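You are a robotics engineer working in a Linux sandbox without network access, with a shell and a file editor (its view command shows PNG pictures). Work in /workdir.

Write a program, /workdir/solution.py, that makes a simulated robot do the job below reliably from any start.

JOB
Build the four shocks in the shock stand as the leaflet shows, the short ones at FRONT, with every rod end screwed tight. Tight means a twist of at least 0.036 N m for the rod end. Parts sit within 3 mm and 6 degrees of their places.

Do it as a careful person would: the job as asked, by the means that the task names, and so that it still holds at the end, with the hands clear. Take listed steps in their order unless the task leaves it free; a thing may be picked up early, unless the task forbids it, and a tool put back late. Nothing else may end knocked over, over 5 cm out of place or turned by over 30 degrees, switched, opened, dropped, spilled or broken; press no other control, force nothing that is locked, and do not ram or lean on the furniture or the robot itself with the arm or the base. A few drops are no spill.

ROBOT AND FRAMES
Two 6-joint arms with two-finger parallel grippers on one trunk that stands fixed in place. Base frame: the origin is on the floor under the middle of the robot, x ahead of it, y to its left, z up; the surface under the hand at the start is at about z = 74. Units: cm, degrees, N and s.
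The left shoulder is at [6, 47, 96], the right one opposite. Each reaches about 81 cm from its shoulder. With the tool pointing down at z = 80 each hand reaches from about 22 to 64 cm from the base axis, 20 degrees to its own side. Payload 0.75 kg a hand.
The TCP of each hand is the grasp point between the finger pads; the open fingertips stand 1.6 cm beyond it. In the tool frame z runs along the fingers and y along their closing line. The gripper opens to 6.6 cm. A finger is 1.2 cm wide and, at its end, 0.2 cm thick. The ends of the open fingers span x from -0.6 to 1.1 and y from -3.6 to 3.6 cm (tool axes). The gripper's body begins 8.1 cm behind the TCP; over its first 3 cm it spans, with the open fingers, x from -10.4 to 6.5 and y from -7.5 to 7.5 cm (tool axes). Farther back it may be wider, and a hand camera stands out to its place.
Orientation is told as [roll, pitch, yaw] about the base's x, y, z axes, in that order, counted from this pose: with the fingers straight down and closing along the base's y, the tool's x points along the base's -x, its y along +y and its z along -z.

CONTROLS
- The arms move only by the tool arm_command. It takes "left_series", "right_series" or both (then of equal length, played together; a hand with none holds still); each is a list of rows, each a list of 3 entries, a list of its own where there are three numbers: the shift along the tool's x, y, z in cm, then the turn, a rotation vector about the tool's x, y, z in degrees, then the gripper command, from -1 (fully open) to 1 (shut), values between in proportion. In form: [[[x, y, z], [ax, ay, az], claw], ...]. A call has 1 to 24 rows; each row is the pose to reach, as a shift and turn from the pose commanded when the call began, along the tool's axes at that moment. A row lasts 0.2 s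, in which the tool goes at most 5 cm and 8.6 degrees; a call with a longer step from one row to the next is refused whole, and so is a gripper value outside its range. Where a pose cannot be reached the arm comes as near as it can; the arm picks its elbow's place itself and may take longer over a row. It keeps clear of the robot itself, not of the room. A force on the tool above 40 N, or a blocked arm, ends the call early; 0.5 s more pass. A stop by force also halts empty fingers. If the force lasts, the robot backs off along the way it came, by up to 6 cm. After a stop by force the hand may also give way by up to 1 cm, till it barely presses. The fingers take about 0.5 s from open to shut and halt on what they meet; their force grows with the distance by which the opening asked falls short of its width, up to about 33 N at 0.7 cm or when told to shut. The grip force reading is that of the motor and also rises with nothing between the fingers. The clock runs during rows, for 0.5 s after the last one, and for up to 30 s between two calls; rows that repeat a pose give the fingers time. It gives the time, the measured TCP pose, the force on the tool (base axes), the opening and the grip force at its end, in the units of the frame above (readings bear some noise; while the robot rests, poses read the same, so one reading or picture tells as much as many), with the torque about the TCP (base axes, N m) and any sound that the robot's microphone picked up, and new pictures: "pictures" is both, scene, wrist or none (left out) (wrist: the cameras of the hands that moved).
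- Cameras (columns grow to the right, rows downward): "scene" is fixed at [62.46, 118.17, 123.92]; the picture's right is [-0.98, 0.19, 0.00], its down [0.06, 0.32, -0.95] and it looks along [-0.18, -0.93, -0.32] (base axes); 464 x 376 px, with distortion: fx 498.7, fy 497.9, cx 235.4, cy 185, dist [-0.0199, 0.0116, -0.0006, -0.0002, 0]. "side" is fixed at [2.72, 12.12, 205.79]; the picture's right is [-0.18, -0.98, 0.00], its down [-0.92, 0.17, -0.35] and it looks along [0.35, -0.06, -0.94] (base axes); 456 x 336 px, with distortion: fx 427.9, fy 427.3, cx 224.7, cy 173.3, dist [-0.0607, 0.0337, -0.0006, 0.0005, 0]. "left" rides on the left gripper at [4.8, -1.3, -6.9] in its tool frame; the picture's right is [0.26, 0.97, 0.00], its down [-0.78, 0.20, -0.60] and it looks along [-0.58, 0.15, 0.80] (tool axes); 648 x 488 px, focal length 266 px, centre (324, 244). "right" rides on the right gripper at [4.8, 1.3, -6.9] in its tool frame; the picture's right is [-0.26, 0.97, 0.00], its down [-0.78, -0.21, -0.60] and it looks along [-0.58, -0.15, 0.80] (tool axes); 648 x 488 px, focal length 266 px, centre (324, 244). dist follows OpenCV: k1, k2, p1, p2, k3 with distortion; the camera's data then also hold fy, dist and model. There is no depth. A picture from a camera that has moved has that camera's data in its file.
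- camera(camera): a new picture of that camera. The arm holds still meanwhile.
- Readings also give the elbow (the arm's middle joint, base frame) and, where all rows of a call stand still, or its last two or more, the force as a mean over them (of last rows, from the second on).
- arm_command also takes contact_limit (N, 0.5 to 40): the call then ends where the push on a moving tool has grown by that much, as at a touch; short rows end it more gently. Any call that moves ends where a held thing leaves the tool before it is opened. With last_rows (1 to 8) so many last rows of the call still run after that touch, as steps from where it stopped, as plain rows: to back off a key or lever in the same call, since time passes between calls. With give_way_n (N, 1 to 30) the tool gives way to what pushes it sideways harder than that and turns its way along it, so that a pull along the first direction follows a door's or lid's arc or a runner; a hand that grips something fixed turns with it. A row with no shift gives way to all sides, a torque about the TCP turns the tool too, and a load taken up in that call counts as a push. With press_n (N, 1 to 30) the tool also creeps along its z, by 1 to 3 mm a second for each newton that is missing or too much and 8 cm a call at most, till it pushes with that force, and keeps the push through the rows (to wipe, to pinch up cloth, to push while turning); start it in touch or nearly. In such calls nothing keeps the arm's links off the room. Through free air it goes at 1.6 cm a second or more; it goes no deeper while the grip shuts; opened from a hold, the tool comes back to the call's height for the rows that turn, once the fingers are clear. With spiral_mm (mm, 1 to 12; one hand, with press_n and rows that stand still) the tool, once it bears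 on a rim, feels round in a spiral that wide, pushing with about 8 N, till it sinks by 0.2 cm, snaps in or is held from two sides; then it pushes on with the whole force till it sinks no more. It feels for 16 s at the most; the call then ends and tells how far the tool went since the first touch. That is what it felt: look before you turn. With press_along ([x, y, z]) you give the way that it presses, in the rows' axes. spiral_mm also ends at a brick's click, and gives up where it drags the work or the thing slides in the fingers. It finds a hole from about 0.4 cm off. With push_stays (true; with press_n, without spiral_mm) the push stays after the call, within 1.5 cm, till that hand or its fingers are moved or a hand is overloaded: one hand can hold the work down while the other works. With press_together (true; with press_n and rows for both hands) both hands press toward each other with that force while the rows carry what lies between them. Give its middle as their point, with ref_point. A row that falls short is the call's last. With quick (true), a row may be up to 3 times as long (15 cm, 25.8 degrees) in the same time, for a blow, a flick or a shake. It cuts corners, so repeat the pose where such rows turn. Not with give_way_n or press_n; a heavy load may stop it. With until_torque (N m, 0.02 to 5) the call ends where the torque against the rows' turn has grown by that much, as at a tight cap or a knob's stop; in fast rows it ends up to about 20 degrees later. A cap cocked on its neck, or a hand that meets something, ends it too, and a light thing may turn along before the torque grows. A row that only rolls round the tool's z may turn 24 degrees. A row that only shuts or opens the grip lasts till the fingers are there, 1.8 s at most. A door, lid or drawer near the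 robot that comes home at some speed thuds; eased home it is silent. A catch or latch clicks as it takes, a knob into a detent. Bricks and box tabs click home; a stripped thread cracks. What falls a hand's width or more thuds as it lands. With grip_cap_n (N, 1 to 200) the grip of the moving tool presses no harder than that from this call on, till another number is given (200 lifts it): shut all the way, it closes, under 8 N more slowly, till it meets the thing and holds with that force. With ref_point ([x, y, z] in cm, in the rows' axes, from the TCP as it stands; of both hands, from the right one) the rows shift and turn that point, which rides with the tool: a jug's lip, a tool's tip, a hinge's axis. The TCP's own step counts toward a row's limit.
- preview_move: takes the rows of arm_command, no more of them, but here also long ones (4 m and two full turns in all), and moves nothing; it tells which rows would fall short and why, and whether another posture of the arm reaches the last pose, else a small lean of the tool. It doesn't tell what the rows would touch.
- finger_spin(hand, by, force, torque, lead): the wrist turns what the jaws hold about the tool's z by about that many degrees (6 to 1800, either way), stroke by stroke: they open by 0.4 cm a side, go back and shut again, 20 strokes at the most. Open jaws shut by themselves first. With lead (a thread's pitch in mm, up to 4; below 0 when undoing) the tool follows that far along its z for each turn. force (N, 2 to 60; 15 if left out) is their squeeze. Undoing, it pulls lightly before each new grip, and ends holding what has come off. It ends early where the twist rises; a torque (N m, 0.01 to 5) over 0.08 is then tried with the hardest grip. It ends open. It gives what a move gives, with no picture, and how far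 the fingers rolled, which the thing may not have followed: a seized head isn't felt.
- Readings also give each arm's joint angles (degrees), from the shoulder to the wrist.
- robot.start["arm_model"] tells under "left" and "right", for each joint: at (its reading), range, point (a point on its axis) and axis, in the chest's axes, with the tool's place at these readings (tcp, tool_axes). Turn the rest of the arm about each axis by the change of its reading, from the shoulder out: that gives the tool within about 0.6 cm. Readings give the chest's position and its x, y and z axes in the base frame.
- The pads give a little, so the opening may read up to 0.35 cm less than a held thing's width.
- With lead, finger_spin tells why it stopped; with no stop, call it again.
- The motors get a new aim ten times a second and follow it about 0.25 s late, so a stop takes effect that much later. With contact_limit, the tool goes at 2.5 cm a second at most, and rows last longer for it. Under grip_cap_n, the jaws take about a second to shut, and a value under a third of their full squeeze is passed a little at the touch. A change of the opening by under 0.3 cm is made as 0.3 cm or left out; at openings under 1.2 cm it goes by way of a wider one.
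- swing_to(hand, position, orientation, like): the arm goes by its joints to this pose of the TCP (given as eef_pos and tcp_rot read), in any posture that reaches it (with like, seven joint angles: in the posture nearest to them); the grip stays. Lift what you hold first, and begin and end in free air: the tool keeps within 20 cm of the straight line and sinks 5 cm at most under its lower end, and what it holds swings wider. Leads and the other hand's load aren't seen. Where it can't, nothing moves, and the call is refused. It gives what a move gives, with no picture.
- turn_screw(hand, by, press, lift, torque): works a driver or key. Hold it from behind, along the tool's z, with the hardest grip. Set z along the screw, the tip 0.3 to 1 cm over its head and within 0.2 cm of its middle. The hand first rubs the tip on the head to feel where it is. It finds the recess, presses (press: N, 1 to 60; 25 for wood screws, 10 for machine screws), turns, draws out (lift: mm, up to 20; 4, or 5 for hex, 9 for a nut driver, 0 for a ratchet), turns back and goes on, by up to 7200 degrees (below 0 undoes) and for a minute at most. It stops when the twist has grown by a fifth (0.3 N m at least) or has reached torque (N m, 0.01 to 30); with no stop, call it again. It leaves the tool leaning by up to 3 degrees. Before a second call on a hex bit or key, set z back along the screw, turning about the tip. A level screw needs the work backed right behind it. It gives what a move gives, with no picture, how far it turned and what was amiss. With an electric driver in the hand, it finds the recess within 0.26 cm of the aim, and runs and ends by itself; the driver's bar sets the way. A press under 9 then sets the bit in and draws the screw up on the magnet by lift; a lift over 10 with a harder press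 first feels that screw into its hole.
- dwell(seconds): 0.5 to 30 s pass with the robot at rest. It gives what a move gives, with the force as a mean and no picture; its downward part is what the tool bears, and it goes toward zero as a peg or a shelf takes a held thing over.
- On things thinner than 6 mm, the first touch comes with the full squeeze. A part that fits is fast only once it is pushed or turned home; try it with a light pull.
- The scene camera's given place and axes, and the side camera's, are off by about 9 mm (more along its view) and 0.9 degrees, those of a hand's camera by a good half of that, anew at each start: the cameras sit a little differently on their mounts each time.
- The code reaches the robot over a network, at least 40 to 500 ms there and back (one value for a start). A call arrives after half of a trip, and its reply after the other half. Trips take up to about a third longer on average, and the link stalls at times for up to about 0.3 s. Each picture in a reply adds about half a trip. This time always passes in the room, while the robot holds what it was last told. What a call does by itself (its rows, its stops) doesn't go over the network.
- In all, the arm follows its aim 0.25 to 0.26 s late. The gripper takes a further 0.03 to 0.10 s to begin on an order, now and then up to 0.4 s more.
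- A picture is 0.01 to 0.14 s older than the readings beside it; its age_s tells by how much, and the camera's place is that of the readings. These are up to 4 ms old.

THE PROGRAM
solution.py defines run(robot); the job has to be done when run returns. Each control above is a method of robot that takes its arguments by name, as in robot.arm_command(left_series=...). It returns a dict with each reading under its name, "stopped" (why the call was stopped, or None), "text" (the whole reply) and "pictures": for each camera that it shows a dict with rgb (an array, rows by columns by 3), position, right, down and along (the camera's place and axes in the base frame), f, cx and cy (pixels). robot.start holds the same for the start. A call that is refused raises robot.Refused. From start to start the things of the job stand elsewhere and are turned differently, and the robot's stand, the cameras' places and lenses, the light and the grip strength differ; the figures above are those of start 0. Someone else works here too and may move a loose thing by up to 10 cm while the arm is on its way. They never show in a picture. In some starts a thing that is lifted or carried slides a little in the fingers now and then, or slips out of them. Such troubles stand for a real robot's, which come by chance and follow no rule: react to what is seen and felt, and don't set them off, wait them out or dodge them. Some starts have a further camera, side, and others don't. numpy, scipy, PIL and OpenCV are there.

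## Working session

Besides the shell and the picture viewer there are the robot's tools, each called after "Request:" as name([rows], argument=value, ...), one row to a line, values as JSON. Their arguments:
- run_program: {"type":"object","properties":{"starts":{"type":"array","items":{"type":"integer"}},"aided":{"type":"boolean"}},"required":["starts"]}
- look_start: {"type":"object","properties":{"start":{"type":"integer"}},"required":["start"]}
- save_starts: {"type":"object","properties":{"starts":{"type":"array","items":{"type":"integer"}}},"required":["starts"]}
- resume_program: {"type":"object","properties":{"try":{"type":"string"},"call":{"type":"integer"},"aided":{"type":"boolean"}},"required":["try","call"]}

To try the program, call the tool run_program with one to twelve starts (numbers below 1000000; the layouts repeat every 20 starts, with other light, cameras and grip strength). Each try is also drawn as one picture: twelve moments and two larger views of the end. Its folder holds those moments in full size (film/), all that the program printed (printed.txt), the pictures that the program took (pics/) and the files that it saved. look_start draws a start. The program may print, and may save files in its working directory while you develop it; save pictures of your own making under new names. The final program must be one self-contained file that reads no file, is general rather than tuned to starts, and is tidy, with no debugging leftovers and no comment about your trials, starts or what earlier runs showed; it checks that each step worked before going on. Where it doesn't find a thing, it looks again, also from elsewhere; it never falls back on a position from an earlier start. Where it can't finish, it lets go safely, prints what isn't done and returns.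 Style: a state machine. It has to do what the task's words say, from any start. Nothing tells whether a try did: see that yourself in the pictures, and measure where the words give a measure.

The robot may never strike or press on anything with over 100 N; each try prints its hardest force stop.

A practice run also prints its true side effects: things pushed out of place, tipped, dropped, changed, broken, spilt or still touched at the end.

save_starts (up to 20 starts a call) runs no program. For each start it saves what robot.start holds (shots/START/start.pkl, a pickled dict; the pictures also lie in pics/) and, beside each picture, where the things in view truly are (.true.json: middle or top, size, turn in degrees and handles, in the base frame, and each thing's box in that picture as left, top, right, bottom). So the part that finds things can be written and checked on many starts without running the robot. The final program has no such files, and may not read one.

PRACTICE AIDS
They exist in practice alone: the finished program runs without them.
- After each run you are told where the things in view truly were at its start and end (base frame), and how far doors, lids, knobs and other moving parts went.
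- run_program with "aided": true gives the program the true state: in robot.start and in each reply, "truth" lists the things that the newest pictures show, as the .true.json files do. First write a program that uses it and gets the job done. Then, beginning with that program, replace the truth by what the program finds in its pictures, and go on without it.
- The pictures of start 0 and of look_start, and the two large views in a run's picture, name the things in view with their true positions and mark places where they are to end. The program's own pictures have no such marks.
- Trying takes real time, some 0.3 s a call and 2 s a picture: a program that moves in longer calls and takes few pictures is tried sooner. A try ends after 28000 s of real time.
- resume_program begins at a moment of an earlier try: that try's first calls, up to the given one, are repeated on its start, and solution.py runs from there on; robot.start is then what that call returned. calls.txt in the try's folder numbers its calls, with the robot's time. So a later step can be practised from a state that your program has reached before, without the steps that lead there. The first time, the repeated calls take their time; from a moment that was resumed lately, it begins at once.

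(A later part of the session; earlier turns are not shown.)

```bash
cd /workdir && cat src/10_core.py src/20_hand.py
```

```text
from copy import copy
from functools import cached_property, lru_cache
from itertools import product

import cv2
import numpy as np
from scipy.optimize import linear_sum_assignment
from scipy.spatial import ConvexHull

cv2.setNumThreads(1)

# Lengths are in cm and angles in degrees. The bench frame has its origin under the middle of the row of sockets,
# y along the row toward FRONT, x away from the lettering, and z as in the base frame.
UP = np.array([0.0, 0.0, 1.0])
TABLE_Z = 74.0
BOARD = np.array([[-16.0, -32.0, TABLE_Z], [9.96, 32.0, 74.9]])
PLATE = np.array([[-4.16, -10.29, 74.9], [2.9, 10.29, 75.95]])
BLOCK = np.array([[-2.0, -9.61, 75.95], [2.01, 9.61, 77.32]])
RACK = np.array([[4.7, 10.55, 74.9], [8.3, 30.95, 76.55]])
RACK_HOLES = [np.array([6.5, 12.5 + 5.5 * k, 75.25]) for k in range(4)]
WALL_Y = -56.0
SOCKET_PITCH = 4.8
SOCKET_Y = [SOCKET_PITCH * k for k in (1.5, 0.5, -0.5, -1.5)]
RING_IN, RING_OUT, RING_Z = 1.225, 1.665, 78.04


class Trouble(Exception):
    """A step did not come off; the state machine decides how to go on."""


# ---------------------------------------------------------------------------------------------------------------------
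# Geometry
# ---------------------------------------------------------------------------------------------------------------------

def norm(v, **kw):
    return np.linalg.norm(v, **kw)


def unit(v):
    return np.asarray(v, float) / max(norm(v), 1e-12)


def wrap(angle, period=360.0):
    return (angle + period / 2) % period - period / 2


def bearing(v):
    return np.degrees(np.arctan2(v[1], v[0]))


def between(a, b):
    return np.degrees(np.arccos(np.clip(unit(a) @ unit(b), -1, 1)))


def turn(v):
    """Rotation matrix of a rotation vector."""
    return cv2.Rodrigues(np.radians(np.asarray(v, float)))[0]


def turn_of(R):
    """Rotation vector of a rotation matrix."""
    v = np.array([R[2, 1] - R[1, 2], R[0, 2] - R[2, 0], R[1, 0] - R[0, 1]]) / 2
    s, c = norm(v), (np.trace(R) - 1) / 2
    if c < -0.99:
        return np.degrees(cv2.Rodrigues(R)[0].ravel())
    return np.degrees(v * (np.arctan2(s, c) / s if s > 1e-9 else 1.0))


def turn_onto(a, b):
    """The least rotation that takes direction a to direction b."""
    axis = np.cross(a, b)
    return turn(unit(axis if norm(axis) > 1e-9 else across(a)[0]) * between(a, b))


def across(axis):
    """Two unit vectors square to the axis and to each other."""
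    u = unit(np.cross(axis, UP if abs(axis[2]) < 0.9 else [0.0, 1.0, 0.0]))
    return u, np.cross(axis, u)


def rot_y(angle):
    c, s = np.cos(np.radians(angle)), np.sin(np.radians(angle))
    return np.array([[c, 0, s], [0, 1, 0], [-s, 0, c]])


def rot_z(angle):
    c, s = np.cos(np.radians(angle)), np.sin(np.radians(angle))
    return np.array([[c, -s, 0], [s, c, 0], [0, 0, 1]])


def squared_up(M):
    u, _, v = np.linalg.svd(M)
    return u @ v


def tool_axes(heading, lean):
    """Fingers down with a level closing line. The camera looks toward the heading; the fingers lean that way."""
    return rot_z(heading) @ rot_y(180.0 - lean)


def heading_of(pose):
    return bearing(pose.R[:, 1]) - 90.0


class Pose:
    """A rigid frame: origin p and axes R (as columns)."""

    def __init__(self, p, R):
        self.p, self.R = np.array(p, float), R

    def __matmul__(self, other):
        return Pose(self.p + self.R @ other.p, self.R @ other.R)

    def inverse(self):
        return Pose(-self.R.T @ self.p, self.R.T)

    def out_of(self, points):
        return self.p + np.asarray(points) @ self.R.T

    def into(self, points):
        return (np.asarray(points) - self.p) @ self.R

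    def shifted(self, shift):
        return Pose(self.p + shift, self.R)

    def nudged(self, d):
        return Pose(self.p + d[:3], turn(d[3:]) @ self.R)

    def minus(self, other):
        return np.r_[self.p - other.p, turn_of(self.R @ other.R.T)]

    def turned_about(self, point, R):
        return Pose(point + R @ (self.p - point), R @ self.R)

    def line_to(self, goal, step, turn_step=6.0):
        d = goal.minus(self)
        n = int(max(1, np.ceil(norm(d[:3]) / step), np.ceil(norm(d[3:]) / turn_step)))
        return [self.nudged(d * k / n) for k in range(1, n + 1)]


def box(low, high):
    return np.array([[x, y, z] for x in (low[0], high[0]) for y in (low[1], high[1]) for z in (low[2], high[2])], float)


def lathe(profile, sides=24):
    """Points on the circles of a body of revolution about z, given as (z, radius) pairs."""
    t = np.arange(sides) * 2 * np.pi / sides
    return np.vstack([np.c_[r * np.cos(t), r * np.sin(t), np.full(sides, z)] for z, r in profile])


def prism(low, high, radius):
    return lathe([(low, radius * 1.05), (high, radius * 1.05)], 8)


def along_lines(corners, step):
    """Points along a chain of corners."""
    return np.vstack([np.linspace(a, b, int(norm(b - a) / step) + 2) for a, b in zip(corners, corners[1:])])


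class Solids:
    """Convex bodies, each with its corners and its faces (outward normal, offset)."""

    FACES = 10

    def __init__(self, corners=(), faces=None):
        self.corners = list(corners)
        if faces is None:
            faces = [np.resize(np.unique(ConvexHull(c).equations.round(5), axis=0), (self.FACES, 4)) for c in corners]
        self.faces = np.reshape(faces, (-1, self.FACES, 4))

    def __add__(self, other):
        return Solids(self.corners + other.corners, np.vstack([self.faces, other.faces]))

    def placed(self, pose):
        normals = self.faces[..., :3] @ pose.R.T
        offsets = self.faces[..., 3:] - normals @ pose.p[:, None]
        return Solids([pose.out_of(c) for c in self.corners], np.concatenate([normals, offsets], 2))

    @cached_property
    def points(self):
        """The corners, and some points inside."""
        return np.vstack([np.vstack([c, (c[::2] + c.mean(0)) / 2, c.mean(0)]) for c in self.corners])

    def _heights(self, points):
        faces = self.faces.transpose(1, 0, 2).astype(np.float32)
        return faces[..., :3] @ np.asarray(points, np.float32).T + faces[..., 3:]

    def gap(self, points):
        """A lower bound of the distance to the nearest of the points; negative if one lies inside."""
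        return float(self._heights(points).max(0).min(initial=50.0))

    def hide(self, points, eye, grow):
        """For each body, which of the points it hides from the eye."""
        a, b = self._heights(points) - grow, self._heights(eye[None]) - grow
        t = a / np.where(a == b, 1e-9, a - b)
        enter, leave = np.where(a > 0, np.where(b > 0, 2, t), 0).max(0), np.where(b > 0, t, 1).min(0)
        return enter < leave


def over_board(point):
    return (BOARD[0, :2] < point[:2]).all() and (point[:2] < BOARD[1, :2]).all()


STAND = Solids([box(*PLATE), box(*BLOCK), box(*RACK)]
               + [prism(BLOCK[1, 2], RING_Z, RING_OUT) + [0, y, 0] for y in SOCKET_Y])


# ---------------------------------------------------------------------------------------------------------------------
# Arm kinematics and their calibration
# ---------------------------------------------------------------------------------------------------------------------

JOINTS = [0, 1, 3, 4, 5, 6]
TOOL_DOWN = np.diag([-1.0, 1.0, -1.0])


def read_pose(reading, side):
    roll, pitch, yaw = reading[side + "_tcp_rot"]
    return Pose(reading[side + "_eef_pos"], rot_z(yaw) @ rot_y(pitch) @ turn([roll, 0, 0]) @ TOOL_DOWN)


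def given_camera(picture):
    return Pose(picture["position"], squared_up(np.array([picture[k] for k in ("right", "down", "along")]).T))


class Linkage:
    """The arm as its motors read it: waist, shoulder, elbow and a spherical wrist."""

    def __init__(self, model, chest):
        points, at = np.array(model["point"]), model["at"]
        self.sign = np.sign(model["axis"][0][2])
        self.shoulder = points[1] + np.round(chest, 1)
        upper = points[3] - points[1]
        self.upper, self.fore = norm(upper), norm(points[5] - points[3])
        self.tool = norm(model["tcp"] - points[5])
        self.crank = np.degrees(np.arctan2(upper @ rot_z(self.sign * at[0])[:, 0], upper[2])) - at[1]
        self.limits = np.array(model["range"])[JOINTS]

    def elbow(self, q):
        return self.shoulder + rot_z(self.sign * q[0]) @ rot_y(q[1] + self.crank)[:, 2] * self.upper

    def forward(self, q):
        fore = rot_z(self.sign * q[0]) @ rot_y(q[1] + q[2])
        R = fore @ rot_z(self.sign * q[3]) @ rot_y(q[4]) @ rot_z(self.sign * q[5])
        return Pose(self.elbow(q) + fore[:, 2] * self.fore + R[:, 2] * self.tool, R)

    def inverse(self, pose):
        """Joint angles with the elbow up, or None where the wrist is out of reach."""
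        w = pose.p - pose.R[:, 2] * self.tool - self.shoulder
        c = (w @ w - self.upper ** 2 - self.fore ** 2) / (2 * self.upper * self.fore)
        if abs(c) >= 1:
            return None
        bend = np.arccos(c)
        rise = np.arctan2(np.hypot(w[0], w[1]), w[2]) - np.arctan2(self.fore * np.sin(bend), self.upper + self.fore * c)
        waist, shoulder, elbow = bearing(w), np.degrees(rise) - self.crank, np.degrees(bend) + self.crank
        W = (rot_z(waist) @ rot_y(shoulder + elbow)).T @ pose.R
        return np.array([self.sign * waist, shoulder, elbow, self.sign * bearing(W[:2, 2]),
                         np.degrees(np.arccos(np.clip(W[2, 2], -1, 1))), self.sign * bearing([-W[2, 0], W[2, 1]])])

    def refined(self, q, pose, weight):
        """Joint angles that agree best with a coarse reading q and a reading of the tool's pose."""
        here = self.forward(q)
        J = np.array([self.forward(q + d).minus(here) for d in np.eye(6) * 0.01]).T / 0.01 * weight[:, None]
        return q + np.linalg.solve(J.T @ J + np.eye(6), J.T @ (pose.minus(here) * weight))


class Calibration:
    """Where the tool and its camera truly are in the bench frame for given motor angles, learned from pictures.

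    The unknowns: the camera's seat (6), joint offsets (6), the shoulder's place and turn (6) and sag of two joints."""

    SPREAD = np.r_[0.6, 0.4, 0.8, [0.5] * 3, 1.5, 1.0, 1.0, 3.0, 2.5, 3.0, 2.0, 2.0, 0.6, 0.5, 0.5, 3.0, 0.4, 0.4]
    SCATTER = np.diag([0.02] * 3 + [0.04] * 3) ** 2

    def __init__(self, linkage, mount):
        self.linkage, self.mount = linkage, mount
        self.guess_bench(np.zeros(2), 0.0)

    def guess_bench(self, middle, yaw):
        """Start afresh from a rough idea of where the stand is in the base frame."""
        shoulder = self.linkage.shoulder
        self.prior = np.zeros(20)
        self.prior[12:15] = rot_z(-yaw) @ (shoulder - np.r_[middle, 0.0]) - shoulder
        self.prior[17] = -yaw
        self.x, self.cov = self.prior.copy(), np.diag(self.SPREAD ** 2)
        self.fixes = []

    def _offsets(self, q, x):
        upper, fore = np.sin(np.radians([q[1] + self.linkage.crank, q[1] + q[2]]))
        return x[6:12] + np.array([0, x[18] * (upper + 0.6 * fore - 1.2), x[19] * (fore - 0.9), 0, 0, 0])

    def base(self, x=None):
        """The base frame within the bench frame."""
        x = self.x if x is None else x
        R, shoulder = rot_z(x[17]) @ turn([x[15], x[16], 0]), self.linkage.shoulder
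        return Pose(shoulder + x[12:15] - R @ shoulder, R)

    def stand(self):
        """The stand's middle and yaw in the base frame."""
        bench = self.base().inverse()
        return bench.p[:2], bearing(bench.R[:, 0])

    def shoulder(self):
        return self.linkage.shoulder + self.x[12:15]

    def elbow(self, q):
        return self.base().out_of(self.linkage.elbow(q))

    def tool(self, q, x=None):
        x = self.x if x is None else x
        return self.base(x) @ self.linkage.forward(q + self._offsets(q, x))

    def lens(self, x=None):
        """The camera in the tool's frame."""
        x = self.x if x is None else x
        return self.mount.nudged(x[:6])

    def camera(self, q, x=None):
        return self.tool(q, x) @ self.lens(x)

    def joints(self, pose):
        q = self.linkage.inverse(self.base().inverse() @ pose)
        return None if q is None else q - self._offsets(q - self.x[6:12], self.x)

    def _slopes(self, q):
        here = self.camera(q)
        return np.array([self.camera(q, self.x + d).minus(here) for d in np.eye(20) * 0.01]).T / 0.01

    def camera_doubt(self, q):
        J = self._slopes(q)
        return J @ self.cov @ J.T + self.SCATTER

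    def learn(self, q, camera, information):
        """Take in one camera pose measured against the bench."""
        H = information
        self.fixes.append([q, camera, H - H @ np.linalg.solve(H + np.linalg.inv(self.SCATTER), H), self._slopes(q)])
        del self.fixes[20:-40]
        for _ in range(3):
            self._solve(relinearise=len(self.fixes) < 12)

    def _solve(self, relinearise):
        H = np.diag(self.SPREAD ** -2.0)
        g = H @ (self.x - self.prior)
        for fix in self.fixes:
            if relinearise:
                fix[3] = self._slopes(fix[0])
            q, camera, W, J = fix
            r = self.camera(q).minus(camera)
            weight = 1 / (1 + r @ W @ r / 20) if len(self.fixes) > 5 and fix is not self.fixes[-1] else 1.0
            H += weight * J.T @ W @ J
            g += weight * J.T @ W @ r
        self.cov = np.linalg.inv(H)
        self.x = self.x - self.cov @ g


# ---------------------------------------------------------------------------------------------------------------------
# Moving a hand
# ---------------------------------------------------------------------------------------------------------------------

FULL_OPENING = 6.6
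# A finger's cross sections in the tool's frame: z, from x, to x, thickness outward from the pad.
FINGER = [(1.55, -0.3, 0.9, 0.2), (-4.0, -2.1, 2.7, 2.4), (-5.0, -2.1, 3.5, 2.9), (-8.0, -2.1, 2.7, 2.9)]
PAD = along_lines(np.array([[FINGER[k][side], 0, FINGER[k][0]] for k, side in ((1, 1), (0, 1), (0, 2), (1, 2))]), 0.03)
# The finger rail, the body, the camera's bracket and housing, and the wrist.
GRIPPER = [box((-1.7, -7.5, -10.5), (2.7, 7.5, -7.7)), box((-3.9, -2.6, -17.0), (2.7, 2.6, -8.1)),
           box((-10.6, -2.3, -14.0), (-3.9, 2.3, -8.5)), box((-4.0, -4.0, -26.0), (4.0, 4.0, -17.0))]
FOREARM = Solids([prism(0.0, 32.0, 4.5)])
PARKED = np.array([0.0, -5.0, 100.0, 0.0, 85.0, 0.0])
# Sag and friction of the joints: a constant, and a share for each cm that the hand sinks as the joint turns a degree.
HAND_WEIGHT_AT = np.array([-1.0, 0.0, -10.0])
SAG = np.array([[0, -0.21, 0.19, 0, 0, 0], [0, 1.58, 0.61, 4.5, 2.07, 0]])
DRAG = np.array([[0.26, -0.07, 0.38, 0.14, 0.14, 0.32], [0, 0.92, 0, 0, 0, 0]])


def claw_for(opening):
    return float(np.clip(1 - 2 * opening / FULL_OPENING, -1, 1))


class Gripper:
    """The room that a gripper takes up, in the tool's frame."""

    def __init__(self, lens):
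        self.body = Solids(GRIPPER + [box([2.7, lens[1] - 1.2, -10.0], [6.75, lens[1] + 1.4, -6.9])])
        sections = [np.array([[a, 0, z], [b, 0, z], [b, w, z], [a, w, z]]) for z, a, b, w in FINGER]
        edges = np.vstack([along_lines(np.array(sections)[:, k], 0.7) for k in range(4)])
        self.sides = [(way, Solids([np.vstack(sections[:2]) * [1, way, 1], np.vstack(sections[1:]) * [1, way, 1]]),
                       edges * [1, way, 1]) for way in (-1, 1)]

    def fingers(self, opening):
        return sum((solids.placed(Pose([0, way * opening / 2, 0], np.eye(3))) for way, solids, _ in self.sides), Solids())

    @lru_cache(64)
    def solids(self, opening):
        return self.body + self.fingers(opening)

    @lru_cache(64)
    def points(self, opening):
        """Points along the edges."""
        body = [along_lines(corners[[0, 1, 3, 2, 0, 4, 5, 1, 5, 7, 3, 7, 6, 2, 6, 4]], 1.5) for corners in self.body.corners]
        fingers = [edges + [0, way * opening / 2, 0] for way, _, edges in self.sides]
        return np.unique(np.vstack(body + fingers).round(3), axis=0)


class Hand:
    """One arm, driven through joint angles so that the friction of each joint can be allowed for."""

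    def __init__(self, robot, side):
        start = robot.start
        self.robot, self.side = robot, side
        self.linkage = Linkage(start["arm_model"][side], start["chest position"])
        self.take_reading(start)
        self.aim, self.aim_known = self.linkage.forward(self.q), False
        self.calibration = Calibration(self.linkage, self.aim.inverse() @ given_camera(start["pictures"][side]))
        self.gripper = Gripper(self.calibration.mount.p)
        self.claw = self.claw_sent = -1.0
        self.load = self.held = None
        self.gain = np.ones(3, np.float32)
        self.parked, self.mishaps = False, []

    def take_reading(self, reply):
        coarse = np.array(reply[self.side + "_joint angles"])[JOINTS]
        self.q = self.linkage.refined(coarse, read_pose(reply, self.side), np.array([4.0] * 3 + [1.0] * 3))
        self.opening = reply[self.side + "_opening"]
        self.reply = reply

    def pose(self):
        return self.calibration.tool(self.q)

    def solids(self):
        """The gripper, the forearm and the load, in the bench frame."""
        pose, elbow = self.pose(), self.calibration.elbow(self.q)
        forearm = Pose(elbow, turn_onto(UP, pose.out_of(-self.linkage.tool * UP) - elbow))
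        solids = self.gripper.solids(round(self.opening, 1)).placed(pose) + FOREARM.placed(forearm)
        return solids + self.load.kind.solids.placed(pose @ self.held) if self.load else solids

    def looking(self, target, R, distance, row=115):
        """The pose with the given axes from which the camera has a target in that row, ahead of the fingers."""
        lens = self.calibration.lens()
        return Pose(target - R @ lens.out_of(unit([0.0, (row - 244) / 266, 1.0]) * distance), R)

    def azimuth(self, point):
        return bearing(point - self.calibration.shoulder())

    def slack(self, pose):
        """Degrees by which the joints stay inside their comfortable ranges at a pose; negative if they do not."""
        q = self.calibration.joints(pose)
        if q is None:
            return -90.0
        limits = self.linkage.limits
        inside = np.minimum(q - limits[:, 0], limits[:, 1] - q) - [4, 2.5, 4, 4, 4, 4]
        return min(inside.min(), (q[2] - self.linkage.crank - 26) / 2, q[4] - 14, 110 - abs(q[3]),
                   3 * (self.calibration.elbow(q)[1] - WALL_Y - 4))

    def joints(self, pose):
        q = self.calibration.joints(pose)
        if q is None:
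            raise Trouble("a pose is out of the %s arm's reach" % self.side)
        return q

    def sag_and_drag(self, q):
        """How far the arm's weight pulls each joint off its aim, and how far friction holds it back."""
        heights = np.array([self.linkage.forward(q + d).out_of(HAND_WEIGHT_AT)[2] for d in np.eye(7, 6)])
        lever = heights[6] - heights[:6]
        return SAG[0] + SAG[1] * lever, DRAG[0] + DRAG[1] * np.abs(lever)

    def send(self, rows, **options):
        """One call with rows of a commanded pose and a gripper command. Returns why it stopped, if it did."""
        back = self.aim.inverse()
        series = [[(back @ pose).p.tolist(), turn_of(back.R @ pose.R).tolist(), claw] for pose, claw in rows]
        self.take_reading(self.robot.arm_command(**{self.side + "_series": series}, **options))
        (self.aim, self.claw_sent), self.parked = rows[-1], False
        stopped = self.reply["stopped"] or ("it is out of reach" if "hand out of reach" in self.reply["text"] else None)
        if stopped:
            self.aim, self.aim_known = self.linkage.forward(self.q - self.sag_and_drag(self.q)[0]), False
        return stopped

    def command(self, aims, claws, **options):
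        """Work the fingers, then go through motor angles, with rows put in between where a step is too long."""
        rows, last = [(self.aim, self.claw)] * (self.claw != self.claw_sent), self.aim
        pace = 3 if options.get("quick") else 1
        for q, claw in zip(aims, claws):
            goal = self.linkage.forward(q)
            rows += [(pose, claw) for pose in last.line_to(goal, 4.8 * pace, 8.4 * pace)]
            last = goal
        calls = (self.send(rows[k:k + 24], **options) for k in range(0, len(rows), 24))
        return next((stopped for stopped in calls if stopped), None)

    def regain_aim(self):
        """Command the present pose absolutely, where the commanded pose is in doubt. Only in free air."""
        if self.aim_known:
            return
        q = self.q - self.sag_and_drag(self.q)[0]
        pose = self.linkage.forward(q)
        R = pose.R @ TOOL_DOWN
        angles = [bearing([R[2, 2], R[2, 1]]), -np.degrees(np.arcsin(R[2, 0])), bearing(R[:2, 0])]
        try:
            reply = self.robot.swing_to(hand=self.side, position=pose.p.tolist(),
                                        orientation=[float(a) for a in angles], like=np.insert(q, 2, 0.0).tolist())
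        except self.robot.Refused:
            return
        self.take_reading(reply)
        self.aim, self.aim_known = pose, not reply["stopped"]

    def follow_joints(self, path, openings=(), **options):
        """Go through motor angles, leading each joint by its sag and friction. Openings, if given, go with them."""
        aims, last, way = [], self.q, np.zeros(6)
        for q in path:
            sag, drag = self.sag_and_drag(q)
            way = np.clip(way + (q - last) / 0.06, -1, 1)
            aims.append(q - sag + way * drag)
            last = q
        aims += [aims[-1], last - sag]
        stopped = self.command(aims, [claw_for(opening) for opening in openings] + [self.claw] * len(aims), **options)
        if stopped and "until_torque" not in options:
            self.mishaps.append(self.calibration.tool(last))
            raise Trouble("the %s arm stopped: %s" % (self.side, stopped))
        if np.abs(self.q - last).max() > 2.0:
            self.aim_known = False
        return stopped

    def follow(self, poses, **options):
        return self.follow_joints([self.joints(pose) for pose in poses], **options)

    def straight(self, goal, step=1.5, **options):
        return self.follow(self.pose().line_to(goal, step), **options)

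    def joint_path(self, start, goal):
        """Joint angles from start to goal, slow at both ends."""
        d = self.linkage.forward(goal).minus(self.linkage.forward(start))
        rows = max(np.abs((goal - start) / [4, 4, 6, 7, 7, 8]).max(), norm(d[:3]) / 4.0, norm(d[3:]) / 7.5)
        t = np.linspace(0, 1, int(np.ceil(rows * 1.2)) + 2)[1:]
        return [start + (goal - start) * (0.6 * k + 0.4 * k * k * (3 - 2 * k)) for k in t]

    def creep(self, goal, point, rows=1, **options):
        """Bring a point of the tool to where it is at the goal pose. Waist and elbow are the coarsest joints
        sideways, so they stay put where a small tilt of the tool makes up for them."""
        def at(q):
            pose = self.calibration.tool(q)
            return Pose(pose.out_of(point), pose.R)

        here, fine, weight = at(self.q), np.eye(6)[[1, 3, 4, 5]], np.array([50.0] * 3 + [1.0] * 3)
        J = np.array([at(self.q + 0.01 * d).minus(here) for d in fine]).T / 0.01
        wanted = Pose(goal.out_of(point), goal.R).minus(here)
        step = np.linalg.lstsq(J * weight[:, None], wanted * weight, rcond=None)[0]
        q = self.q + step @ fine if norm((J @ step - wanted)[3:]) < 1.5 else self.joints(goal)
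        self.follow_joints(list(np.linspace(self.q, q, rows + 1)[1:]), **options)

    def settle(self, goal, point, sideways=0.06, upright=0.15, tries=5):
        """Creep until the readings put a point of the tool where it is at the goal pose."""
        for _ in range(tries):
            here = self.pose()
            miss = goal.out_of(point) - here.out_of(point)
            if norm(miss[:2]) < sideways and abs(miss[2]) < upright and norm(goal.minus(here)[3:]) < 2.0:
                return
            self.creep(goal, point)

    def want_opening(self, opening):
        self.claw = claw_for(opening)

    def set_opening(self, opening):
        self.want_opening(opening)
        self.send([(self.aim, self.claw)])
```

```bash
cd /workdir && cat src/30_view.py src/50_world.py
```

```text
# ---------------------------------------------------------------------------------------------------------------------
# Pictures, and the camera's pose from the edges of the board and the stand
# ---------------------------------------------------------------------------------------------------------------------

WOOD = np.array([170.0, 144.0, 106.0], np.float32)
# Colour weights whose sum drops from the inside to the outside of an edge: board, plate, block, socket ring.
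EDGE_COLOURS = np.array([[1, 0, -1], [-1, 0, 1], [-1, 1, 0], [0, 0.7, 0.5]], np.float32)
EDGE_SCATTER = np.array([0.8, 0.8, 0.7, 1.0])
# Each body of the stand hides the edges of a lower kind than its rank.
STAND_RANK = np.array([1, 2, 4, 3, 3, 3, 3])


def bench_edges(eye, cover):
    """Points on the bench's outlines that are seen from the eye, with tangent, outward direction and kind."""
    found = []
    for kind, (ends, step) in enumerate(((BOARD, 1.0), (PLATE, 0.4), (BLOCK, 0.4))):
        for a in range(3):
            b, c = (a + 1) % 3, (a + 2) % 3
            for i, j in ((0, 0), (0, 1), (1, 0), (1, 1)):
                on_outline = ((eye[b] > ends[i, b]) == bool(i)) != ((eye[c] > ends[j, c]) == bool(j))
                striped = ends is PLATE and (a, i, j) == (1, 0, 0)
                if on_outline and not striped:
                    n = max(1, int((ends[1, a] - ends[0, a]) / step))
                    e = np.zeros((n, 10))
                    e[:, a] = ends[0, a] + (np.arange(n) + 0.5) / n * (ends[1, a] - ends[0, a])
                    e[:, [b, c, 3 + a, 6 + b, 6 + c, 9]] = ends[i, b], ends[j, c], 1, 2 * i - 1, 2 * j - 1, kind
                    found.append(e)
    out = lathe([(0.0, 1.0)])
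    for y in SOCKET_Y:
        for radius, way in ((RING_IN, -1), (RING_OUT, 1)):
            found.append(np.c_[out * radius + [0, y, RING_Z], np.cross(UP, out), out * way, np.full(len(out), 3)])
    e = np.vstack(found)
    P, kind = e[:, :3], e[:, 9].astype(int)
    seen = ~((STAND.hide(P, eye, 0.12) & (kind < STAND_RANK[:, None])).any(0) | cover.hide(P, eye, 0.2).any(0))
    return P[seen], e[seen, 3:6], e[seen, 6:9], kind[seen]


class View:
    """One picture of a hand's camera, with the camera's pose in the bench frame."""

    def __init__(self, hand, picture, other=Solids()):
        calibration = hand.calibration
        self.hand = hand
        self.rgb, self.gain = picture["rgb"], hand.gain
        self.size = np.array(self.rgb.shape[1::-1])
        self.f, self.centre = picture["f"], np.array([picture["cx"], picture["cy"]]) - 0.5
        read = given_camera(picture) @ calibration.mount.inverse()
        self.q = hand.linkage.refined(hand.q, read, np.array([50.0] * 3 + [100.0] * 3))
        self.camera = calibration.camera(self.q)
        grow = 0.1 + min(0.3, 2 * np.sqrt(calibration.cov[:3, :3].trace() / 3))
        self.fingers = self.mask_of(hand.gripper.fingers(hand.opening), grow, calibration.lens())
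        self.fingers |= self.mask_of(other, 0.15)
        self.located = False

    def project(self, points, camera=None):
        X = (camera or self.camera).into(points)
        return X[..., :2] / np.maximum(X[..., 2:], 0.3) * self.f + self.centre

    def depth(self, points):
        return self.camera.into(points)[..., 2]

    def at_height(self, pixels, z):
        d = (np.asarray(pixels, float) - self.centre) / self.f
        d = np.concatenate([d, np.ones(d.shape[:-1] + (1,))], -1) @ self.camera.R.T
        return self.camera.p + d * ((z - self.camera.p[2]) / np.minimum(d[..., 2:], -1e-3))

    def shows(self, points, camera=None):
        """Which points lie in the picture and beside the fingers."""
        pixels = self.project(points, camera)
        ok = ((pixels > 4) & (pixels < self.size - 5)).all(1) & ((camera or self.camera).into(points)[:, 2] > 2)
        cell = np.rint(pixels[ok]).astype(int)
        ok[ok] = ~self.fingers[cell[:, 1], cell[:, 0]]
        return ok

    def mask_of(self, solids, grow, camera=None):
        mask, margin = np.zeros(self.rgb.shape[:2], np.uint8), np.vstack([np.eye(3), -np.eye(3)]) * grow
        for corners in solids.corners:
            if ((camera or self.camera).into(corners)[:, 2] > 1).any():
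                pixels = self.project((corners[:, None] + margin).reshape(-1, 3), camera)
                cv2.fillConvexPoly(mask, cv2.convexHull(np.clip(pixels * 8, -1e5, 1e5).astype(np.int32)), 1, shift=3)
        return mask > 0

    def sample(self, pixels):
        grid = np.asarray(pixels, np.float32)
        return self.gain * cv2.remap(self.rgb, grid[..., 0], grid[..., 1], cv2.INTER_LINEAR,
                                     borderMode=cv2.BORDER_REPLICATE)

    def profiles(self, pixels, normals, reach, aside):
        """Colours in half-pixel steps along each normal, on parallel lines that lie aside by the given pixels."""
        line = pixels[:, None] + np.arange(-reach - 3, reach + 3.01, 0.5)[:, None] * normals[:, None]
        return np.array([self.sample(line + d * normals[:, None, ::-1] * [-1, 1]) for d in aside])

    def pull(self, points, normals, camera):
        """How far each point's image moves along its normal for a shift of the point in the bench frame."""
        X = camera.into(points)
        return np.c_[normals, -(normals * X[:, :2]).sum(1) / X[:, 2]] * self.f / X[:, 2:] @ camera.R.T

    def _match_bench(self, camera, edges, reach):
        P, along, out, kind = edges
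        uv = self.project(P, camera)
        normal = (self.project(P + 0.01 * along, camera) - uv)[:, ::-1] * [-1, 1]
        length = norm(normal, axis=1)
        normal *= (np.sign((normal * (self.project(P + 0.01 * out, camera) - uv)).sum(1)) / (length + 1e-12))[:, None]
        ok = (length > 0.015) & self.shows(P, camera) & ((kind < 3) | (reach <= 4))
        P, uv, normal, kind = P[ok], uv[ok], normal[ok], kind[ok]
        if len(P) < 12:
            return None
        profile = self.profiles(uv, normal, reach, (-1, 0, 1)).mean(0)
        level = (profile * EDGE_COLOURS[kind][:, None]).sum(2)
        offset, ok = strongest_edges(profile, (level[:, :-4] - level[:, 4:]) / 7.0, reach)
        return (P[ok], (uv + offset[:, None] * normal)[ok], normal[ok], kind[ok], len(P)) if ok.sum() >= 12 else None

    def _track(self, camera, edges, reaches, expected, stiffness):
        for reach in reaches:
            match = self._match_bench(camera, edges, reach)
            if match is None:
                return None
            P, uv, normal, kind, sought = match
            for width in reach / np.array([2.0, 3.0, 4.0, 4.0]):
                r = ((self.project(P, camera) - uv) * normal).sum(1)
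                pull = self.pull(P, normal, camera)
                J = np.c_[-pull, np.radians(np.cross(pull, P - camera.p))]
                w = 1 / (1 + (r / width) ** 2) ** 2 / np.maximum(EDGE_SCATTER[kind], width) ** 2
                H, g = (J.T * w) @ J, (J.T * w) @ r
                step = -np.linalg.solve(H + stiffness, g + stiffness @ camera.minus(expected))
                camera, g = camera.nudged(step), g + H @ step
        good = int((np.abs(r) < 0.7).sum())
        return good, good / sought, camera, H, g

    def locate(self, cover):
        """Fix the camera's pose on the bench and teach the calibration. Returns whether the bench was made out."""
        calibration = self.hand.calibration
        expected, doubt, first = calibration.camera(self.q), calibration.camera_doubt(self.q), not calibration.fixes
        blur = self.f * (np.sqrt(doubt[:3, :3].trace()) / 25 + np.radians(np.sqrt(doubt[3:, 3:].trace())))
        reaches = [r for r in (20, 12, 6) if r < 4 * blur] + [3, 2]
        starts, scale = [expected], np.array([0.04] * 3 + [0.017] * 3)
        if blur > 4:
            size, way = np.linalg.eigh(doubt * np.outer(scale, scale))
            starts += [expected.nudged(s * way[:, k] * np.sqrt(size[k]) / scale) for k in (3, 4, 5) for s in (-1.2, 1.2)]
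        stand = self.rough_stand() if first else None
        if stand and abs(stand[1]) < 20:
            starts.append(Pose(np.r_[stand[0], 0], rot_z(stand[1])).inverse() @ expected)
        edges = bench_edges(expected.p, cover)

        def best_of(cameras):
            tracks = (self._track(start, edges, reaches, expected, np.linalg.inv(doubt)) for start in cameras)
            return max((track for track in tracks if track), key=lambda track: track[0], default=[0] * 5)

        good, share, camera, H, g = best_of(starts)
        if first and good:
            # The row of sockets looks much the same when it is shifted by one socket.
            good, share, camera, H, g = best_of(camera.shifted([0, way * SOCKET_PITCH, 0]) for way in (0, 1, -1))
        self.quality = good, share
        least, least_share = (200, 0.62) if first else (100, 0.55) if blur > 4 else (25, 0.35)
        if good >= least and share >= least_share:
            self.camera, self.located = camera, True
            calibration.learn(self.q, camera.nudged(-np.linalg.solve(H + np.diag([4.0] * 3 + [1.0] * 3), g)), H)
            self._balance(cover)
        return self.located

    def _balance(self, cover):
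        """Scale the colours so that the board has its usual ones."""
        P = np.array([[x, y, BOARD[1, 2]] for x in np.arange(-15, 9.5) for y in np.arange(-31, 31.5)])
        P = P[self.shows(P) & ~(STAND + cover).hide(P, self.camera.p, 0.6).any(0)]
        if len(P) > 60:
            colours = self.sample(self.project(P)[None])[0] / self.gain
            level = colours.sum(1, keepdims=True) + 1
            gain = WOOD / np.median(colours / level, 0) / np.percentile(level, 60)
            self.gain = self.hand.gain = gain.astype(np.float32)

    def rough_stand(self):
        """Middle and yaw of the teal block in this view's present frame, or None unless all of it shows."""
        r, g, b = np.moveaxis(cv2.GaussianBlur(self.rgb.astype(np.float32), (0, 0), 1.0), 2, 0)
        wood = (r > 1.2 * b) & (r > 1.05 * g) & (r < 1.5 * g) & (r > 60)
        teal = cv2.morphologyEx(((g > 1.45 * r + 4) & (b > 1.3 * r)).astype(np.uint8), cv2.MORPH_CLOSE, np.ones((3, 3)))
        count, labels, stats, _ = cv2.connectedComponentsWithStats(teal)
        for k in 1 + np.argsort(-stats[1:count, cv2.CC_STAT_AREA])[:6]:
            blob = (labels == k).astype(np.uint8)
            around = cv2.dilate(blob, np.ones((41, 41))) > blob
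            pixels = np.argwhere(blob)[:, ::-1]
            if len(pixels) < 300 or wood[around].mean() < 0.25:
                continue
            middle, sides, angle = cv2.minAreaRect(self.at_height(pixels, BLOCK[1, 2])[:, :2].astype(np.float32))
            if 16.5 < max(sides) < 24 and 3 < min(sides) < 7.5:
                return np.array(middle), wrap(angle + (90 if sides[0] > sides[1] else 0), 180)
        return None


def strongest_edges(profile, strength, reach):
    """In each colour profile, the offset of the strongest edge near its middle, and whether there is one.

    The strength is that of the change over two pixels; 1 is the least that counts."""
    s, n = np.arange(-reach - 2, reach + 2.01, 0.5), np.arange(len(profile))
    best = np.where(np.abs(s) <= reach, strength * (1 - 0.5 * (s / (reach + 1)) ** 2), -1e9).argmax(1)
    near = profile[n[:, None], best[:, None] + np.arange(-2, 7)]
    jump = near[:, :1] - near[:, -1:]
    share = ((near - near[:, -1:]) * jump).sum(2) / ((jump ** 2).sum(2) + 1e-6)
    offset = s[best] - 1.75 + 0.5 * share[:, 1:-1].sum(1)
    return offset, (strength[n, best] > 1) & (np.abs(s[best]) < reach) & (np.abs(offset - s[best]) < 1)


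# ---------------------------------------------------------------------------------------------------------------------
# What is where
# ---------------------------------------------------------------------------------------------------------------------

FLOOR = Solids([box(*BOARD), box((-90, -120, 70), (90, 120, TABLE_Z)), box((-90, -90, 70), (90, WALL_Y, 150))])
# The robot's own trunk, in the base frame.
TRUNK = Solids([np.array([[x, y, z] for x, z in ((-30, 70), (24, 70), (14, 97), (-30, 97)) for y in (-60, 60)], float)])
LEAFLET_WIDTH, LEAFLET_HEIGHT, LEAFLET_SLANT = 44.0, 23.0, 11.0


def tent(foot, low, high):
    """The standing leaflet, whose foot runs along the y axis of a pose."""
    section = ((0, 0), (LEAFLET_SLANT, LEAFLET_HEIGHT), (2.4 * LEAFLET_SLANT, 0))
    return Solids([foot.out_of([[x, y, z] for x, z in section for y in (low, high)])])


class World:
    """The loose parts, the mounted ones and the leaflet, kept up to date from the pictures."""

    def __init__(self):
        self.loose, self.mounted, self.views = [], [], []
        self.leaflet = tent(Pose([13, 0, TABLE_Z], np.eye(3)), -40, 40)

    def parts(self, *but):
        return sum((part.solids() for part in self.loose + self.mounted if part not in but), Solids())

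    def cover(self, *but):
        return STAND + self.parts(*but)

    def cover_of(self, seat, *but):
        """All that may hide the shock under a seat."""
        return self.cover(*but, *[part for part in self.mounted if seat.is_under(part)])

    def views_of(self, part, most=7):
        """The newest picture that has the part in it, and the nearest of the others."""
        middle = part.middle()
        views = [view for view in self.views if view.depth(middle) < 45 and view.shows(middle[None])[0]]
        return views[-1:] + sorted(views[:-1], key=lambda view: norm(view.camera.p - middle))[:most - 1]

    def take_in_survey(self, views):
        self.views, self.loose = views, []
        self._find_leaflet()
        for hole in RACK_HOLES:
            self.search_rack(hole)
        for view in views:
            self.search(view)
        for part in list(self.loose):
            votes = np.array([part.agreement(view, self.cover(part)) for view in self.views_of(part)] + [(0.5, 0.4)])
            if np.average(votes[:, 1], weights=votes[:, 0]) < 0.45:
                self.loose.remove(part)

    def take_in(self, view):
        """Follow or drop the loose parts that a new picture should show, and add those that are new."""
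        self.views.append(view)
        del self.views[24:-16]
        for part in [part for part in self.loose if part.in_picture(view) and view.depth(part.middle()) < 32]:
            cover = self.cover(part)
            seen, share = part.agreement(view, cover)
            if seen > 0.5 and share < 0.6:
                moved = Part(part.kind, part.pose, part.spread)
                moved.fit([view], cover)
                share = moved.agreement(view, cover)[1]
                if share > 0.6:
                    part.pose = moved.pose
                elif share < (0.35 if part.kind.paint else 0.25) and seen > 0.6:
                    self.loose.remove(part)
        self.search(view)
        for hole in RACK_HOLES:
            if self.cover().gap((hole + 4 * UP)[None]) > 0 and view.shows((hole + 4 * UP)[None])[0]:
                self.search_rack(hole, [view])
        missing = [kind for kind in DAMPERS if sum(part.kind is kind for part in self.loose + self.mounted) < 2]
        if missing:
            self.search_fallen(view, missing)

    def examine(self, part, view):
        """Fit a part to a close picture and to the older ones that agree. Returns whether it is there."""
        cover = self.cover(part)
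        views = [view] + [old for old in self.views_of(part, 4) if old is not view and part.agreement(old, cover)[1] > 0.6]
        spins = range(0, 180, 30) if part.kind is ROD_END else [0]
        trials = [Part(part.kind, Pose(part.pose.p, part.pose.R @ rot_z(spin)), part.spread) for spin in spins]
        for trial in trials:
            trial.fit(views, cover)
        part.pose = max(trials, key=lambda trial: trial.borne_out([view] * 2 + views, cover)).pose
        seen, share = part.agreement(view, cover)
        return seen > 0.15 and share > (0.5 if part.kind.paint else 0.42)

    def rise_on(self, seat, old, new):
        """By how much the shock under a seat has risen from one picture to the next; None if it is out of sight."""
        cover = self.cover_of(seat)
        facing = seat.at(0.0, bearing(new.camera.p[:2] - seat.xy))
        coils = lathe([(z, LONG_SPRING.radius) for z in np.arange(SPRING_FOOT, seat.seated - 0.4, 0.08)])
        P = facing.out_of(coils[coils[:, 0] > 0.3])
        P = P[old.shows(P) & new.shows(P) & new.shows(P + UP) & ~cover.hide(P, new.camera.p, 0.2).any(0)]
        if len(P) < 80:
            return None
        colours = old.sample(old.project(P)[None])
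        shifts = product(np.arange(-0.2, 0.21, 0.05), np.arange(-0.1, 1.01, 0.05))
        return min((np.abs(new.sample(new.project(P + facing.R @ [0, y, z])[None]) - colours).mean(), z) for y, z in shifts)[1]

    def seen_on(self, seat, yaws, views):
        """The part that best explains the pictures, at any height on a seat."""
        cover = self.cover(*[part for part in self.mounted if part.kind is seat.kind and seat.is_under(part)])
        heights = np.arange(seat.seated, seat.entry + 0.3, 0.5)
        trials = [Part(seat.kind, seat.at(z, yaw), ON_SEAT) for z in heights for yaw in yaws]
        for trial in trials:
            trial.fit(views, cover)
            trial.support = trial.borne_out(views, cover) - 0.03 * (trial.pose.p[2] - seat.seated)
        return max(trials, key=lambda trial: trial.support)

    def search(self, view):
        """Try every patch of paint that is not well explained as a part; of rivals the better supported one stays."""
        verdicts = [(part, *part.agreement(view, self.cover(part))) for part in self.loose if part.kind not in DAMPERS]
        unsure = [part for part, seen, share in verdicts if seen > 0.3 and share < 0.75]
        known = view.fingers | view.mask_of(self.cover(*unsure), 0.15)
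        for kind in KINDS[2:]:
            for hull in blobs(view, kind.paint, known):
                rivals = [part for part in unsure if part.kind.paint == kind.paint and part in self.loose
                          and overlap(part.silhouette(view), hull) > 0.3]
                cover = self.cover(*rivals)
                found = [part for part in guesses(kind, view, hull) if self._bears_out(part, view, cover)]
                if found:
                    best = max(found, key=lambda part: part.support)
                    if all(self.weigh(part, cover) < best.support for part in rivals):
                        same = next((part for part in rivals if part.kind is kind), best)
                        same.pose, same.spread, same.support = best.pose, best.spread, best.support
                        self.loose = [part for part in self.loose if part not in rivals] + [same]

    def _bears_out(self, part, view, cover):
        if self.leaflet.hide(part.middle()[None], view.camera.p, -0.3).any():
            return False
        part.fit([view], cover)
        seen, share = part.agreement(view, cover)
        if seen < 0.45 or share < 0.5 or cover.gap(part.middle()[None]) < 0 or self.weigh(part, cover) < 0.35:
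            return False
        return part.agreement(view, cover)[1] > 0.6 and (part.spread is RESTING or part.tilt() > 15)

    def weigh(self, part, cover, views=None):
        """Fit a part to its pictures; its support is about the number of those that bear it out."""
        views = views or self.views_of(part)
        part.fit(views, cover)
        votes = [seen * max(0.0, share - 0.4) / 0.6 for seen, share in (part.agreement(view, cover) for view in views)]
        part.support = sum(votes) * (1.0 if part.tilt() < 5 else 0.85)
        return part.support

    def search_rack(self, hole, views=None):
        found = [Part(kind, Pose(hole, rot_z(90)), IN_HOLE) for kind in DAMPERS]
        best = max(found, key=lambda part: self.weigh(part, self.cover(), views) * (1.5 if part.kind.paint else 1.0))
        if best.support > (0.25 if views else 0.5):
            self.loose.append(best)

    def search_fallen(self, view, kinds):
        """Look for a damper of the given kinds that has fallen over."""
        cover = self.cover()
        trials = [part for bar in bars(view, view.fingers | view.mask_of(cover + self.leaflet, 0.1))
                  for part in fallen_guesses(view, *bar) if part.kind in kinds]
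        for trial in trials:
            trial.fit([view], cover)
        best = max(trials, key=lambda part: part.borne_out([view], cover), default=None)
        if best and self._bears_out(best, view, cover):
            self.loose = [part for part in self.loose if part.support > 1 or best.solids().gap(part.middle()[None]) > 1]
            self.loose.append(best)

    def _find_leaflet(self):
        """Its foot is the line on the table behind which every picture is brighter."""
        xs, ys = np.arange(10.5, 32, 0.25), np.arange(-45.0, 45.0)
        grid = np.stack(np.meshgrid(xs, ys, [TABLE_Z]), -1)[:, :, 0]
        votes, count = np.zeros(grid.shape[:2]), np.zeros(grid.shape[:2])
        for view in self.views:
            seen = (view.shows(grid.reshape(-1, 3)) & (view.depth(grid).ravel() < 50)).reshape(count.shape)
            level = np.log(view.sample(view.project(grid))[..., 0] + 10)
            both = seen[:, 2:] & seen[:, :-2]
            votes[:, 1:-1] += both * np.clip((level[:, 2:] - level[:, :-2] - 0.08) / 0.12, 0, 1)
            count[:, 1:-1] += both
        step = np.pad(votes / np.maximum(count, 1.5), ((0, 0), (1, 1)))
        lines = [(x, yaw) for x in xs for yaw in np.arange(-30, 30.1, 1.0)]
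        columns = np.array([(x - xs[0] - ys * np.tan(np.radians(yaw))) / 0.25 + 1.5 for x, yaw in lines])
        along = step[np.arange(len(ys)), np.clip(columns, 0, len(xs) + 1).astype(int)]
        runs = cv2.blur(along ** 2, (int(LEAFLET_WIDTH) - 3, 1), borderType=cv2.BORDER_CONSTANT)
        best, middle = np.unravel_index(runs.argmax(), runs.shape)
        foot = ys[(along[best] > 0.5) & (np.abs(ys - ys[middle]) < LEAFLET_WIDTH / 2 + 2)]
        if len(foot) > 10:
            x, yaw = lines[best]
            low, high = min(foot[0] - 1, foot[-1] - LEAFLET_WIDTH), max(foot[-1] + 1, foot[0] + LEAFLET_WIDTH)
            self.leaflet = tent(Pose([x - 0.15, 0, TABLE_Z], rot_z(yaw)), low, high)
```

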